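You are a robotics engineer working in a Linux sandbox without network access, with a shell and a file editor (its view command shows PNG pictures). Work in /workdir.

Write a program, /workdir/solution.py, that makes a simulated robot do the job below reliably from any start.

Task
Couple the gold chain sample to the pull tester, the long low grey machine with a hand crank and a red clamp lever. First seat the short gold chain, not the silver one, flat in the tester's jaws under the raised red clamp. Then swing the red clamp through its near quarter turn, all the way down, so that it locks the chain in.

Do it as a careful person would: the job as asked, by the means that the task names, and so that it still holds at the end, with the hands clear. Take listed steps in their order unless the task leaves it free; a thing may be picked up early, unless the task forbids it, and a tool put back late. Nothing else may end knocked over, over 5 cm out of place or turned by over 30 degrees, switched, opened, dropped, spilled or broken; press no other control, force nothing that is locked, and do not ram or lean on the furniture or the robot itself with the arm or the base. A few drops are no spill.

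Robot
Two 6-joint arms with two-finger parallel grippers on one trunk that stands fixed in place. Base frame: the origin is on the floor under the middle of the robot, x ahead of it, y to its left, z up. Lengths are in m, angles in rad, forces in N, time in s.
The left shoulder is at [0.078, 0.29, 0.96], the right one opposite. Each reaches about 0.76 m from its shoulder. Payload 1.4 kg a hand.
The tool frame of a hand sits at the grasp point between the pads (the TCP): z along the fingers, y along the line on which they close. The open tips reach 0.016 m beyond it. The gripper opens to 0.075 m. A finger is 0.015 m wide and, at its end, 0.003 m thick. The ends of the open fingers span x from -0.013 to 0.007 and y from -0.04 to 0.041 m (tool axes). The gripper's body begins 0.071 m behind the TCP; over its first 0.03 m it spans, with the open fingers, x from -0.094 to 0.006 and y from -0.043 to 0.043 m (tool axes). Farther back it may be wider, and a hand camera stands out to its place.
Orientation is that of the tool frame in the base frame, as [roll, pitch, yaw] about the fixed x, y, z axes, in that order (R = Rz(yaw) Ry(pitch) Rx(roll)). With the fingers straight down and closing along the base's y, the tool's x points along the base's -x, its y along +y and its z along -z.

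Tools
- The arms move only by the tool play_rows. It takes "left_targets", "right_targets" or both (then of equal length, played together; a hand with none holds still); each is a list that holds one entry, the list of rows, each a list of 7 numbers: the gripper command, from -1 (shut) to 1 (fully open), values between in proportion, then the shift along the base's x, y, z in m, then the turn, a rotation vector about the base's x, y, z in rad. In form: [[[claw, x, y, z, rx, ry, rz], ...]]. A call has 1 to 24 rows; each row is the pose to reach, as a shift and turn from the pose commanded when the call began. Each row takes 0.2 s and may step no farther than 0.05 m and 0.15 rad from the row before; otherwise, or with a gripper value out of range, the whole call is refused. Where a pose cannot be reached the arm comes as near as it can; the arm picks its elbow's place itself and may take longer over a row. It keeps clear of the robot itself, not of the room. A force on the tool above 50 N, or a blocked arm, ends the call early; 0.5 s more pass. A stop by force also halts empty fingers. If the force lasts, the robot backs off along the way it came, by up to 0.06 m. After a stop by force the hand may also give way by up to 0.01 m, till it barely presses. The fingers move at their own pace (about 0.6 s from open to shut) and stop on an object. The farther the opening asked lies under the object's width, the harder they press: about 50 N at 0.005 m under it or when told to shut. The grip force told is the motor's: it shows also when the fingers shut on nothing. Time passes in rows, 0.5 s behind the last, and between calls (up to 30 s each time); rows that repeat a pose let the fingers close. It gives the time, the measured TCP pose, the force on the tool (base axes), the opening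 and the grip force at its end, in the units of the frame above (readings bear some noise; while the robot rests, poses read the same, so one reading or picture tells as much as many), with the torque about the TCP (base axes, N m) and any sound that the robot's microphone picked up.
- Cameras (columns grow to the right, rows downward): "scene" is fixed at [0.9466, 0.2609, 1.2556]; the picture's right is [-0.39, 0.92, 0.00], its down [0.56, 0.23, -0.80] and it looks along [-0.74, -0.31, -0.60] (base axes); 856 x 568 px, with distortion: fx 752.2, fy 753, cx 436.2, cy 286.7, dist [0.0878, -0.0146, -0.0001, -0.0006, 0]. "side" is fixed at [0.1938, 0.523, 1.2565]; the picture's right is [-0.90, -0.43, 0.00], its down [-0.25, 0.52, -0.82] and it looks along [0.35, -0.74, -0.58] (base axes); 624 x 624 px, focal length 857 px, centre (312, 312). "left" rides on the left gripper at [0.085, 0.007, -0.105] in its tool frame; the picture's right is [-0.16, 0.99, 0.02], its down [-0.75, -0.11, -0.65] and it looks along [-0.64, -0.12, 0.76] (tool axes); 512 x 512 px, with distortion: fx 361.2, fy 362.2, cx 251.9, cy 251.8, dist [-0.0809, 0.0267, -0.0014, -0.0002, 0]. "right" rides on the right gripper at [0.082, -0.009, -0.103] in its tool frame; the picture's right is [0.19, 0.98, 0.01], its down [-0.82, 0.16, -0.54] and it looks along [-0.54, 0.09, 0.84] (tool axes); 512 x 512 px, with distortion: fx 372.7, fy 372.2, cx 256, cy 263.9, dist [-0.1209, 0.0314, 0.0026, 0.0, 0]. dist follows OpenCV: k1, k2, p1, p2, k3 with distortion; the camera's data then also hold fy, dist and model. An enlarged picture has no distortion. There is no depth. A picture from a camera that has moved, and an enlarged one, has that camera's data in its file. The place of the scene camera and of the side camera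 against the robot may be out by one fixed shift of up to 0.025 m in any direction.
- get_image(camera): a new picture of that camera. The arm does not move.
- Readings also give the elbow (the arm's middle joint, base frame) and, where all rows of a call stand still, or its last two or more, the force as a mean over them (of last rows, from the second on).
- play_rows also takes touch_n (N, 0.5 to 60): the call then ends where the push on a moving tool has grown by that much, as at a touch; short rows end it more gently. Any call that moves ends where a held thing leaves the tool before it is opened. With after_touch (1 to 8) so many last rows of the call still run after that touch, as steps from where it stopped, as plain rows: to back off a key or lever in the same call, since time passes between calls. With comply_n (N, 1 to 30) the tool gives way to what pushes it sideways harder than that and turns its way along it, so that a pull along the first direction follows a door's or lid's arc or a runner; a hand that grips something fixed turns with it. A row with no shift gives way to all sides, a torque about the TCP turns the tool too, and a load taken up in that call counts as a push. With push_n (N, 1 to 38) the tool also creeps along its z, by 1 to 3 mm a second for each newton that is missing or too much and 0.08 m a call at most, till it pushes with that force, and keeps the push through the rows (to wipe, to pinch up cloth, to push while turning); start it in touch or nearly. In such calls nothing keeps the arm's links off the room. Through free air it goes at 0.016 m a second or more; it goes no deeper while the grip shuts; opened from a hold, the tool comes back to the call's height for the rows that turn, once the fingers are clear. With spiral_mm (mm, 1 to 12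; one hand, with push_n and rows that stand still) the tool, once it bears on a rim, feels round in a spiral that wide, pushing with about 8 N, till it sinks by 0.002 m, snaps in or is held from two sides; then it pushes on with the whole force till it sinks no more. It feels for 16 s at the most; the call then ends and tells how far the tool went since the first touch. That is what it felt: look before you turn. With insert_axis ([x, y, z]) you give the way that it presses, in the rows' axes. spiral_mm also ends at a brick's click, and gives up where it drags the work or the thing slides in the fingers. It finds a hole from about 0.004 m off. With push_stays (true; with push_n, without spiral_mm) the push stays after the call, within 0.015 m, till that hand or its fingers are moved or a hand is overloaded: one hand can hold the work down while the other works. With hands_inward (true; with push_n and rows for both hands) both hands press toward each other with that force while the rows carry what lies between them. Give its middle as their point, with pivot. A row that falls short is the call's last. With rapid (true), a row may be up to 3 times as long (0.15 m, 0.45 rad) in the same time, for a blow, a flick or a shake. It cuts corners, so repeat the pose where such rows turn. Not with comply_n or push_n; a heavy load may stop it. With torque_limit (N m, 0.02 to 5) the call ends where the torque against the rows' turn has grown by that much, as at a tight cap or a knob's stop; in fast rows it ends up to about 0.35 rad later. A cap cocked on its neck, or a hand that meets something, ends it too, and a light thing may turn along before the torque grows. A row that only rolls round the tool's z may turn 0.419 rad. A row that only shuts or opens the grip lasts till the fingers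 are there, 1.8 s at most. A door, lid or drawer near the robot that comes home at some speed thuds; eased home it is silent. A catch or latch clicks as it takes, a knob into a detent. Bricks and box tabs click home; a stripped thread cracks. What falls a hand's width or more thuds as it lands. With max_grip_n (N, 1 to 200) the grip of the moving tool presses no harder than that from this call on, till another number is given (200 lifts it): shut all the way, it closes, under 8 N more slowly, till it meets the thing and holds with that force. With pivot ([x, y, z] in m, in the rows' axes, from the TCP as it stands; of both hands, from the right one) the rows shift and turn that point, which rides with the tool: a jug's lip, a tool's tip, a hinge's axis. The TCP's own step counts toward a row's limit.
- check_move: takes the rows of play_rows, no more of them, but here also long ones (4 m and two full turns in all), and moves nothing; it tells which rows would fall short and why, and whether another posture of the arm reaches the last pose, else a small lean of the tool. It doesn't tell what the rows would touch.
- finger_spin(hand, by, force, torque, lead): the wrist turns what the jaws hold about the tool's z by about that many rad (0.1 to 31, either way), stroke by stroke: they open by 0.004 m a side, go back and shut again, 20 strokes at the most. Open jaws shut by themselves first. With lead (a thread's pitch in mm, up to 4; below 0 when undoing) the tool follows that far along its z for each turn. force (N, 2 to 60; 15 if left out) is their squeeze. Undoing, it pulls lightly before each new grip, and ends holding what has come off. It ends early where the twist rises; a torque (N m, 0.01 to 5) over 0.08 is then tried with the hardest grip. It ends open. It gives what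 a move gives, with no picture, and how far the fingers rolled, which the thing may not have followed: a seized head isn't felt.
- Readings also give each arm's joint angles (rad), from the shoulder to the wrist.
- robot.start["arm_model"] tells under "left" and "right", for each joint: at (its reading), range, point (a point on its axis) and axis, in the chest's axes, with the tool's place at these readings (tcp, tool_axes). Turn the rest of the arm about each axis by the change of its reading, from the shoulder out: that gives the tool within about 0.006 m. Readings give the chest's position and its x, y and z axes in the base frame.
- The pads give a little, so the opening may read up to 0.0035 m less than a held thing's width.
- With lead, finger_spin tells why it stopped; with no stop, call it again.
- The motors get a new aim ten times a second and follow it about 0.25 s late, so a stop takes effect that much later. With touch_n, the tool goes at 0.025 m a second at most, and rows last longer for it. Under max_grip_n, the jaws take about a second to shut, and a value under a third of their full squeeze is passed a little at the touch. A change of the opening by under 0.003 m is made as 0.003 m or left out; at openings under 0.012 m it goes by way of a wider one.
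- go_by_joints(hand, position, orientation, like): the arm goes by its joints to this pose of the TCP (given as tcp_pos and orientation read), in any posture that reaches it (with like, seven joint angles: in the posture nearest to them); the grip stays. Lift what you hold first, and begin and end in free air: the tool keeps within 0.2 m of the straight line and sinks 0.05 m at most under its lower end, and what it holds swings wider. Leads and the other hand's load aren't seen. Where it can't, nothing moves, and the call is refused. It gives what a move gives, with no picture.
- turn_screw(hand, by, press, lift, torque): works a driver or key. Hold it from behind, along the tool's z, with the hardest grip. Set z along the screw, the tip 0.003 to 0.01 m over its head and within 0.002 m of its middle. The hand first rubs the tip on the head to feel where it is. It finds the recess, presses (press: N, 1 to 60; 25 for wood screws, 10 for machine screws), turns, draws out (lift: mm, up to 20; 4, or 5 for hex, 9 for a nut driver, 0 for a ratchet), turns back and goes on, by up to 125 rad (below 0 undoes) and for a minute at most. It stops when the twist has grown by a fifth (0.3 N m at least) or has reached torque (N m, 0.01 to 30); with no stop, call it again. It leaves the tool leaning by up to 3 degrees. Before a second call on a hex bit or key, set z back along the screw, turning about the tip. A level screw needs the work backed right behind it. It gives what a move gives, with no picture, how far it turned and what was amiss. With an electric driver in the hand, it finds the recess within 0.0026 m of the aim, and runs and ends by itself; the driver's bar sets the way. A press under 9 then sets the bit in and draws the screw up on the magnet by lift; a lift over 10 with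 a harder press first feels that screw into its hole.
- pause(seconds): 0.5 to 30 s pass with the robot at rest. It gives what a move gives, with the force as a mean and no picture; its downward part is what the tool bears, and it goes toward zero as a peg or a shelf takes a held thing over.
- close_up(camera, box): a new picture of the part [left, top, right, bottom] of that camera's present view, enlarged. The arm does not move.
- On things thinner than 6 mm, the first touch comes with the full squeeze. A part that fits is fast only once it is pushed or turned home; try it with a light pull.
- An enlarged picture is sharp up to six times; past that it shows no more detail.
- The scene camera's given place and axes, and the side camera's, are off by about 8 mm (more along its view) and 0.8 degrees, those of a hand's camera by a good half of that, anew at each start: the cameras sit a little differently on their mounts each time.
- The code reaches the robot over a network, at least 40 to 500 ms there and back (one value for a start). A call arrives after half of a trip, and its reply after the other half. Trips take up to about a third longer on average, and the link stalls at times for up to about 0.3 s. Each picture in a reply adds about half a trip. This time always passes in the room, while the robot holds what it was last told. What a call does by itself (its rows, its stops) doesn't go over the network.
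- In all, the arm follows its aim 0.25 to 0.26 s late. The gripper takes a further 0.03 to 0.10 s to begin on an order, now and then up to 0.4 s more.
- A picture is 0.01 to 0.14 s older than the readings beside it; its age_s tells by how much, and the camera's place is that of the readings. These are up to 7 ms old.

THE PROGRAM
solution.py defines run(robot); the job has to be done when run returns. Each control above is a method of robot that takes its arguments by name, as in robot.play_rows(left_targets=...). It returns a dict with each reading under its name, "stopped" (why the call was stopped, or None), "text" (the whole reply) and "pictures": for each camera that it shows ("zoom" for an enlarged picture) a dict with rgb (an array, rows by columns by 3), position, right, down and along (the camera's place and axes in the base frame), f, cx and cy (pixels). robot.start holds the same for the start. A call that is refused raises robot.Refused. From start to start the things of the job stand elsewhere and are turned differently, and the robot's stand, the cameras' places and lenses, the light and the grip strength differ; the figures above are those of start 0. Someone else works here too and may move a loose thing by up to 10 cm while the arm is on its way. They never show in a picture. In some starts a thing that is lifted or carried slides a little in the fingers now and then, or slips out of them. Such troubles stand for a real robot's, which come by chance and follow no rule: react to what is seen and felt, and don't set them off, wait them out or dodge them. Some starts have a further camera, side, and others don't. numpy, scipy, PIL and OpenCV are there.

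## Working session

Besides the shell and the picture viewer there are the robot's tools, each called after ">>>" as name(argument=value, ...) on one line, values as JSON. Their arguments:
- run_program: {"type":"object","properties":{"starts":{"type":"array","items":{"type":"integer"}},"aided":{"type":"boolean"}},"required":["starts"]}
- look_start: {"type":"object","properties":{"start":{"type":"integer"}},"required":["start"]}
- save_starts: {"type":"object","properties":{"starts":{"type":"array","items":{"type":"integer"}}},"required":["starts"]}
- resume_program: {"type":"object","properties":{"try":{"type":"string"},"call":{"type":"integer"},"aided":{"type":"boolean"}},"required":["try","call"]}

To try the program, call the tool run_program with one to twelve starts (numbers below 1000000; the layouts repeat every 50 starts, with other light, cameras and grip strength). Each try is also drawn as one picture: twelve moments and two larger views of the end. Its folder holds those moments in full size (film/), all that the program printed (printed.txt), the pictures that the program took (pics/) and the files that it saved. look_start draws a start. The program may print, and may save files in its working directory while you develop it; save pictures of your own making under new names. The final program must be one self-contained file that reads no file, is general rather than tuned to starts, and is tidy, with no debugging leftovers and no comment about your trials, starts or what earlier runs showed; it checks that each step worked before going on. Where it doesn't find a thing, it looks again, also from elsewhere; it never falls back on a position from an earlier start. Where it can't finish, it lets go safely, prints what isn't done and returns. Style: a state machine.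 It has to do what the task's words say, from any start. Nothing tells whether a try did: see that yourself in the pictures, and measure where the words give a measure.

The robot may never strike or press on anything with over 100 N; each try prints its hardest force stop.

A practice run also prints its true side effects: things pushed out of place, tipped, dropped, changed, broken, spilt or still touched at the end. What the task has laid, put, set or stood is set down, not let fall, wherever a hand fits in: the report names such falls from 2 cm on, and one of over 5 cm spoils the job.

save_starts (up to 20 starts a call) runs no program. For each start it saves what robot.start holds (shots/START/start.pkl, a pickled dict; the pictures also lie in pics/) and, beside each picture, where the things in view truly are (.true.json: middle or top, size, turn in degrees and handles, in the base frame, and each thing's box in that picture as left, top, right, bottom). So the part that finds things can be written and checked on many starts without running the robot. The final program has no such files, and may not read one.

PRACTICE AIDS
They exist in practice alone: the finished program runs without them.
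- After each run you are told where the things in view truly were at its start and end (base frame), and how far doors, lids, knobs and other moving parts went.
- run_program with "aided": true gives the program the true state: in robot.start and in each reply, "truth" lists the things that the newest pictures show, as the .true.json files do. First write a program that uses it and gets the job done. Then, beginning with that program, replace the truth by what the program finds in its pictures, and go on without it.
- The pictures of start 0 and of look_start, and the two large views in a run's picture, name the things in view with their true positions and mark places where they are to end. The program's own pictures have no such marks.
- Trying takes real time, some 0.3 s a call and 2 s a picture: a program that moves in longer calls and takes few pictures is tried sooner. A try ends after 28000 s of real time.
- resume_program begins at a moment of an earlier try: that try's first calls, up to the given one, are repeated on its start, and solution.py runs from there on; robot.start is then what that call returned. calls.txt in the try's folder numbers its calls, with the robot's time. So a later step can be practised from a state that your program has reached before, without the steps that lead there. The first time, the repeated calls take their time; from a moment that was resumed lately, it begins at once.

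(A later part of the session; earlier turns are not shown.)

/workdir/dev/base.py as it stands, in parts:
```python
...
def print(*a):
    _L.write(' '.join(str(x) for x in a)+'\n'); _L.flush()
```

View /workdir/dev/a.png

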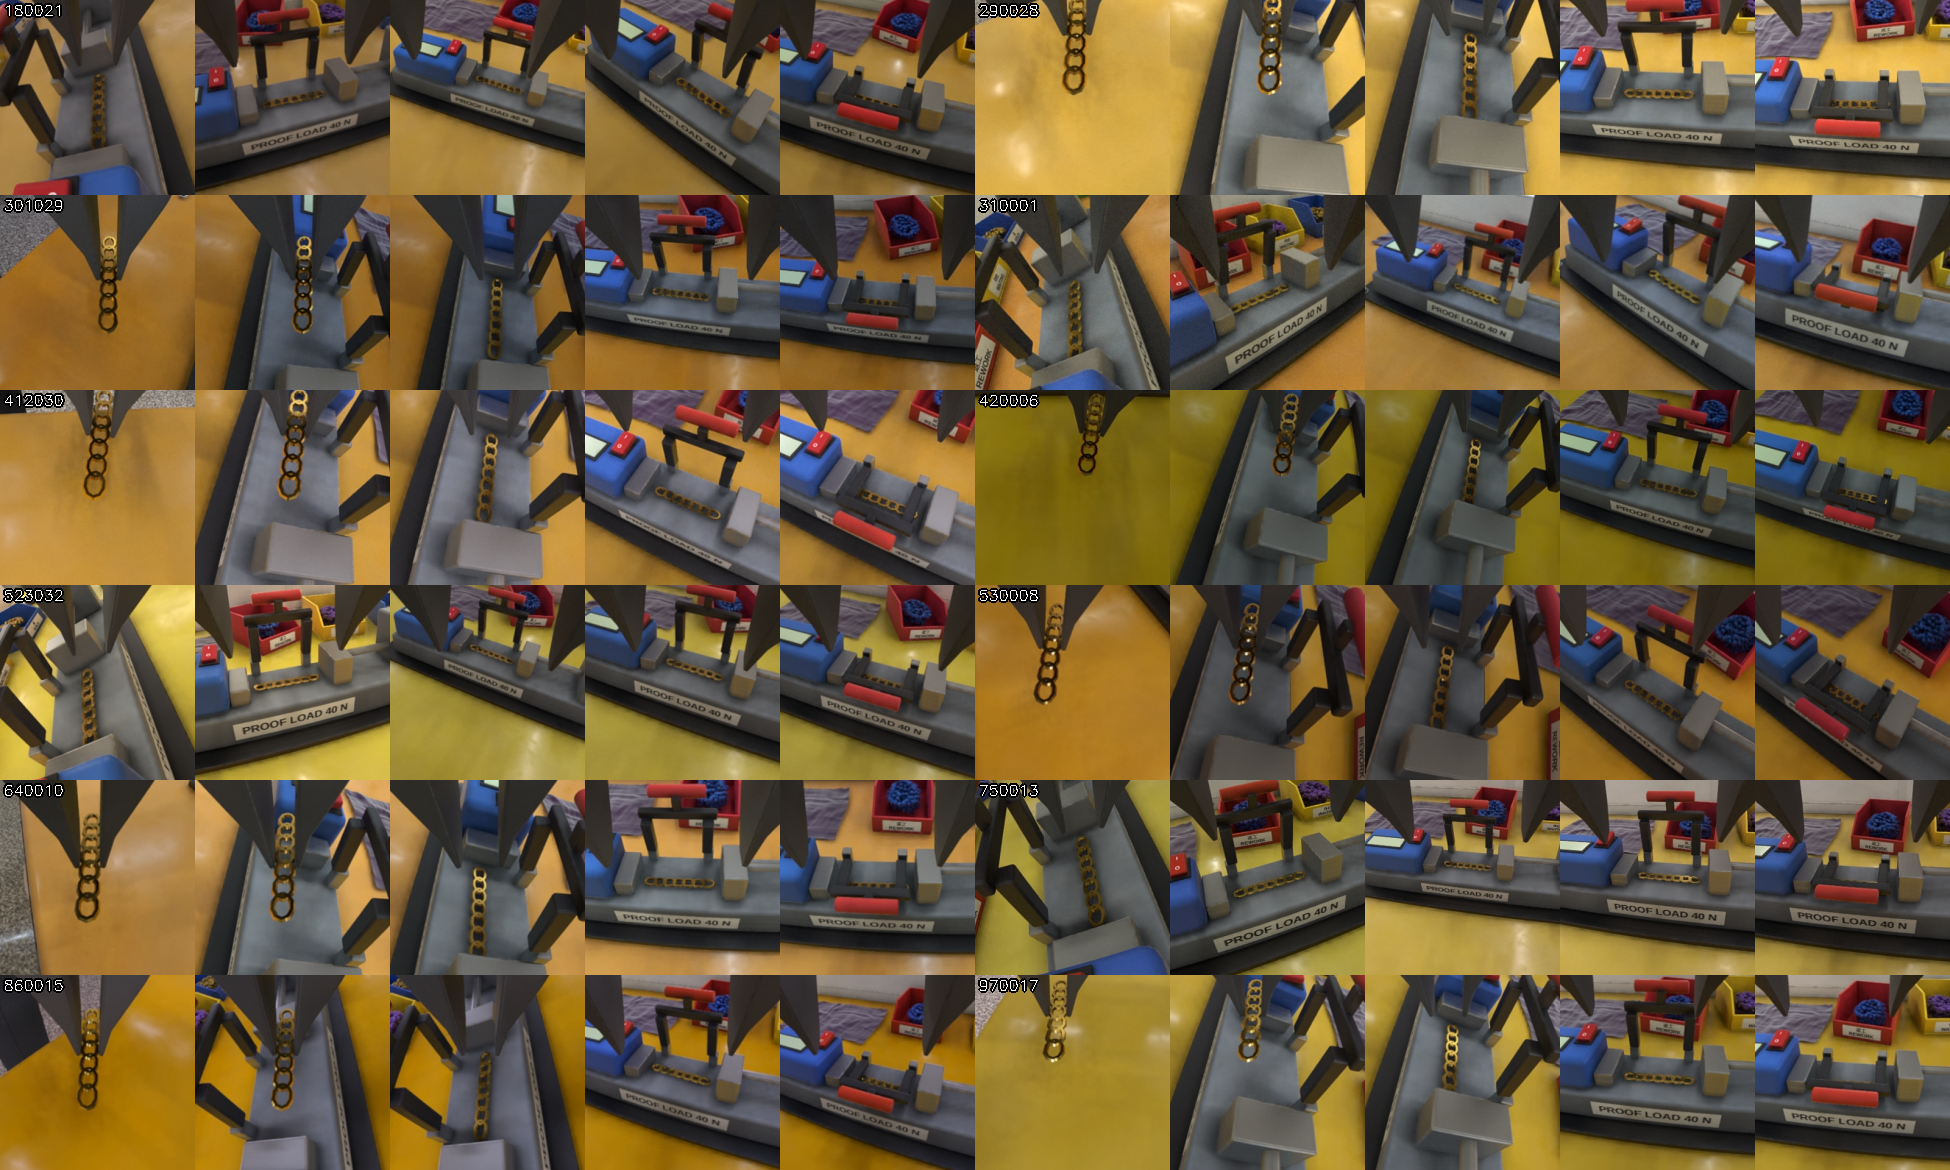

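```bash
cd /workdir && python3 - <<'E'
for s in ('640010','970017','290028','420006'):
    L=[l.split() for l in open(f'runs/038_start{s}/calls.txt') if l[0].isdigit()]
    g=[i for i,l in enumerate(L) if l[3]=='get_image']
    a,b=g[-5],g[-4]
    print(s,b-a-1,[round(float(L[i][1])-float(L[i-1][1]),1) for i in range(a+1,b)])
E
cmp solution.py dev/final_038.py && echo same
```

```text
640010 26 [1.8, 1.2, 1.0, 1.0, 1.0, 0.8, 0.8, 0.8, 0.8, 0.8, 0.8, 0.8, 0.8, 0.8, 0.8, 0.8, 0.8, 0.8, 0.8, 0.8, 1.5, 1.4, 1.0, 1.8, 1.4, 1.6]
970017 24 [1.9, 1.4, 1.1, 1.1, 1.1, 0.9, 0.9, 0.9, 0.9, 0.9, 0.8, 0.9, 0.9, 0.9, 0.9, 0.8, 0.9, 0.8, 1.9, 1.5, 1.1, 1.9, 2.3, 1.9]
290028 15 [2.3, 1.7, 1.2, 1.3, 1.2, 0.9, 1.0, 1.1, 1.0, 1.4, 1.7, 1.1, 1.9, 1.6, 1.8]
420006 19 [1.8, 1.5, 1.0, 1.0, 1.1, 0.8, 0.8, 0.9, 0.8, 0.8, 0.9, 0.8, 1.0, 1.5, 1.4, 1.0, 1.5, 1.8, 1.7]
same
```

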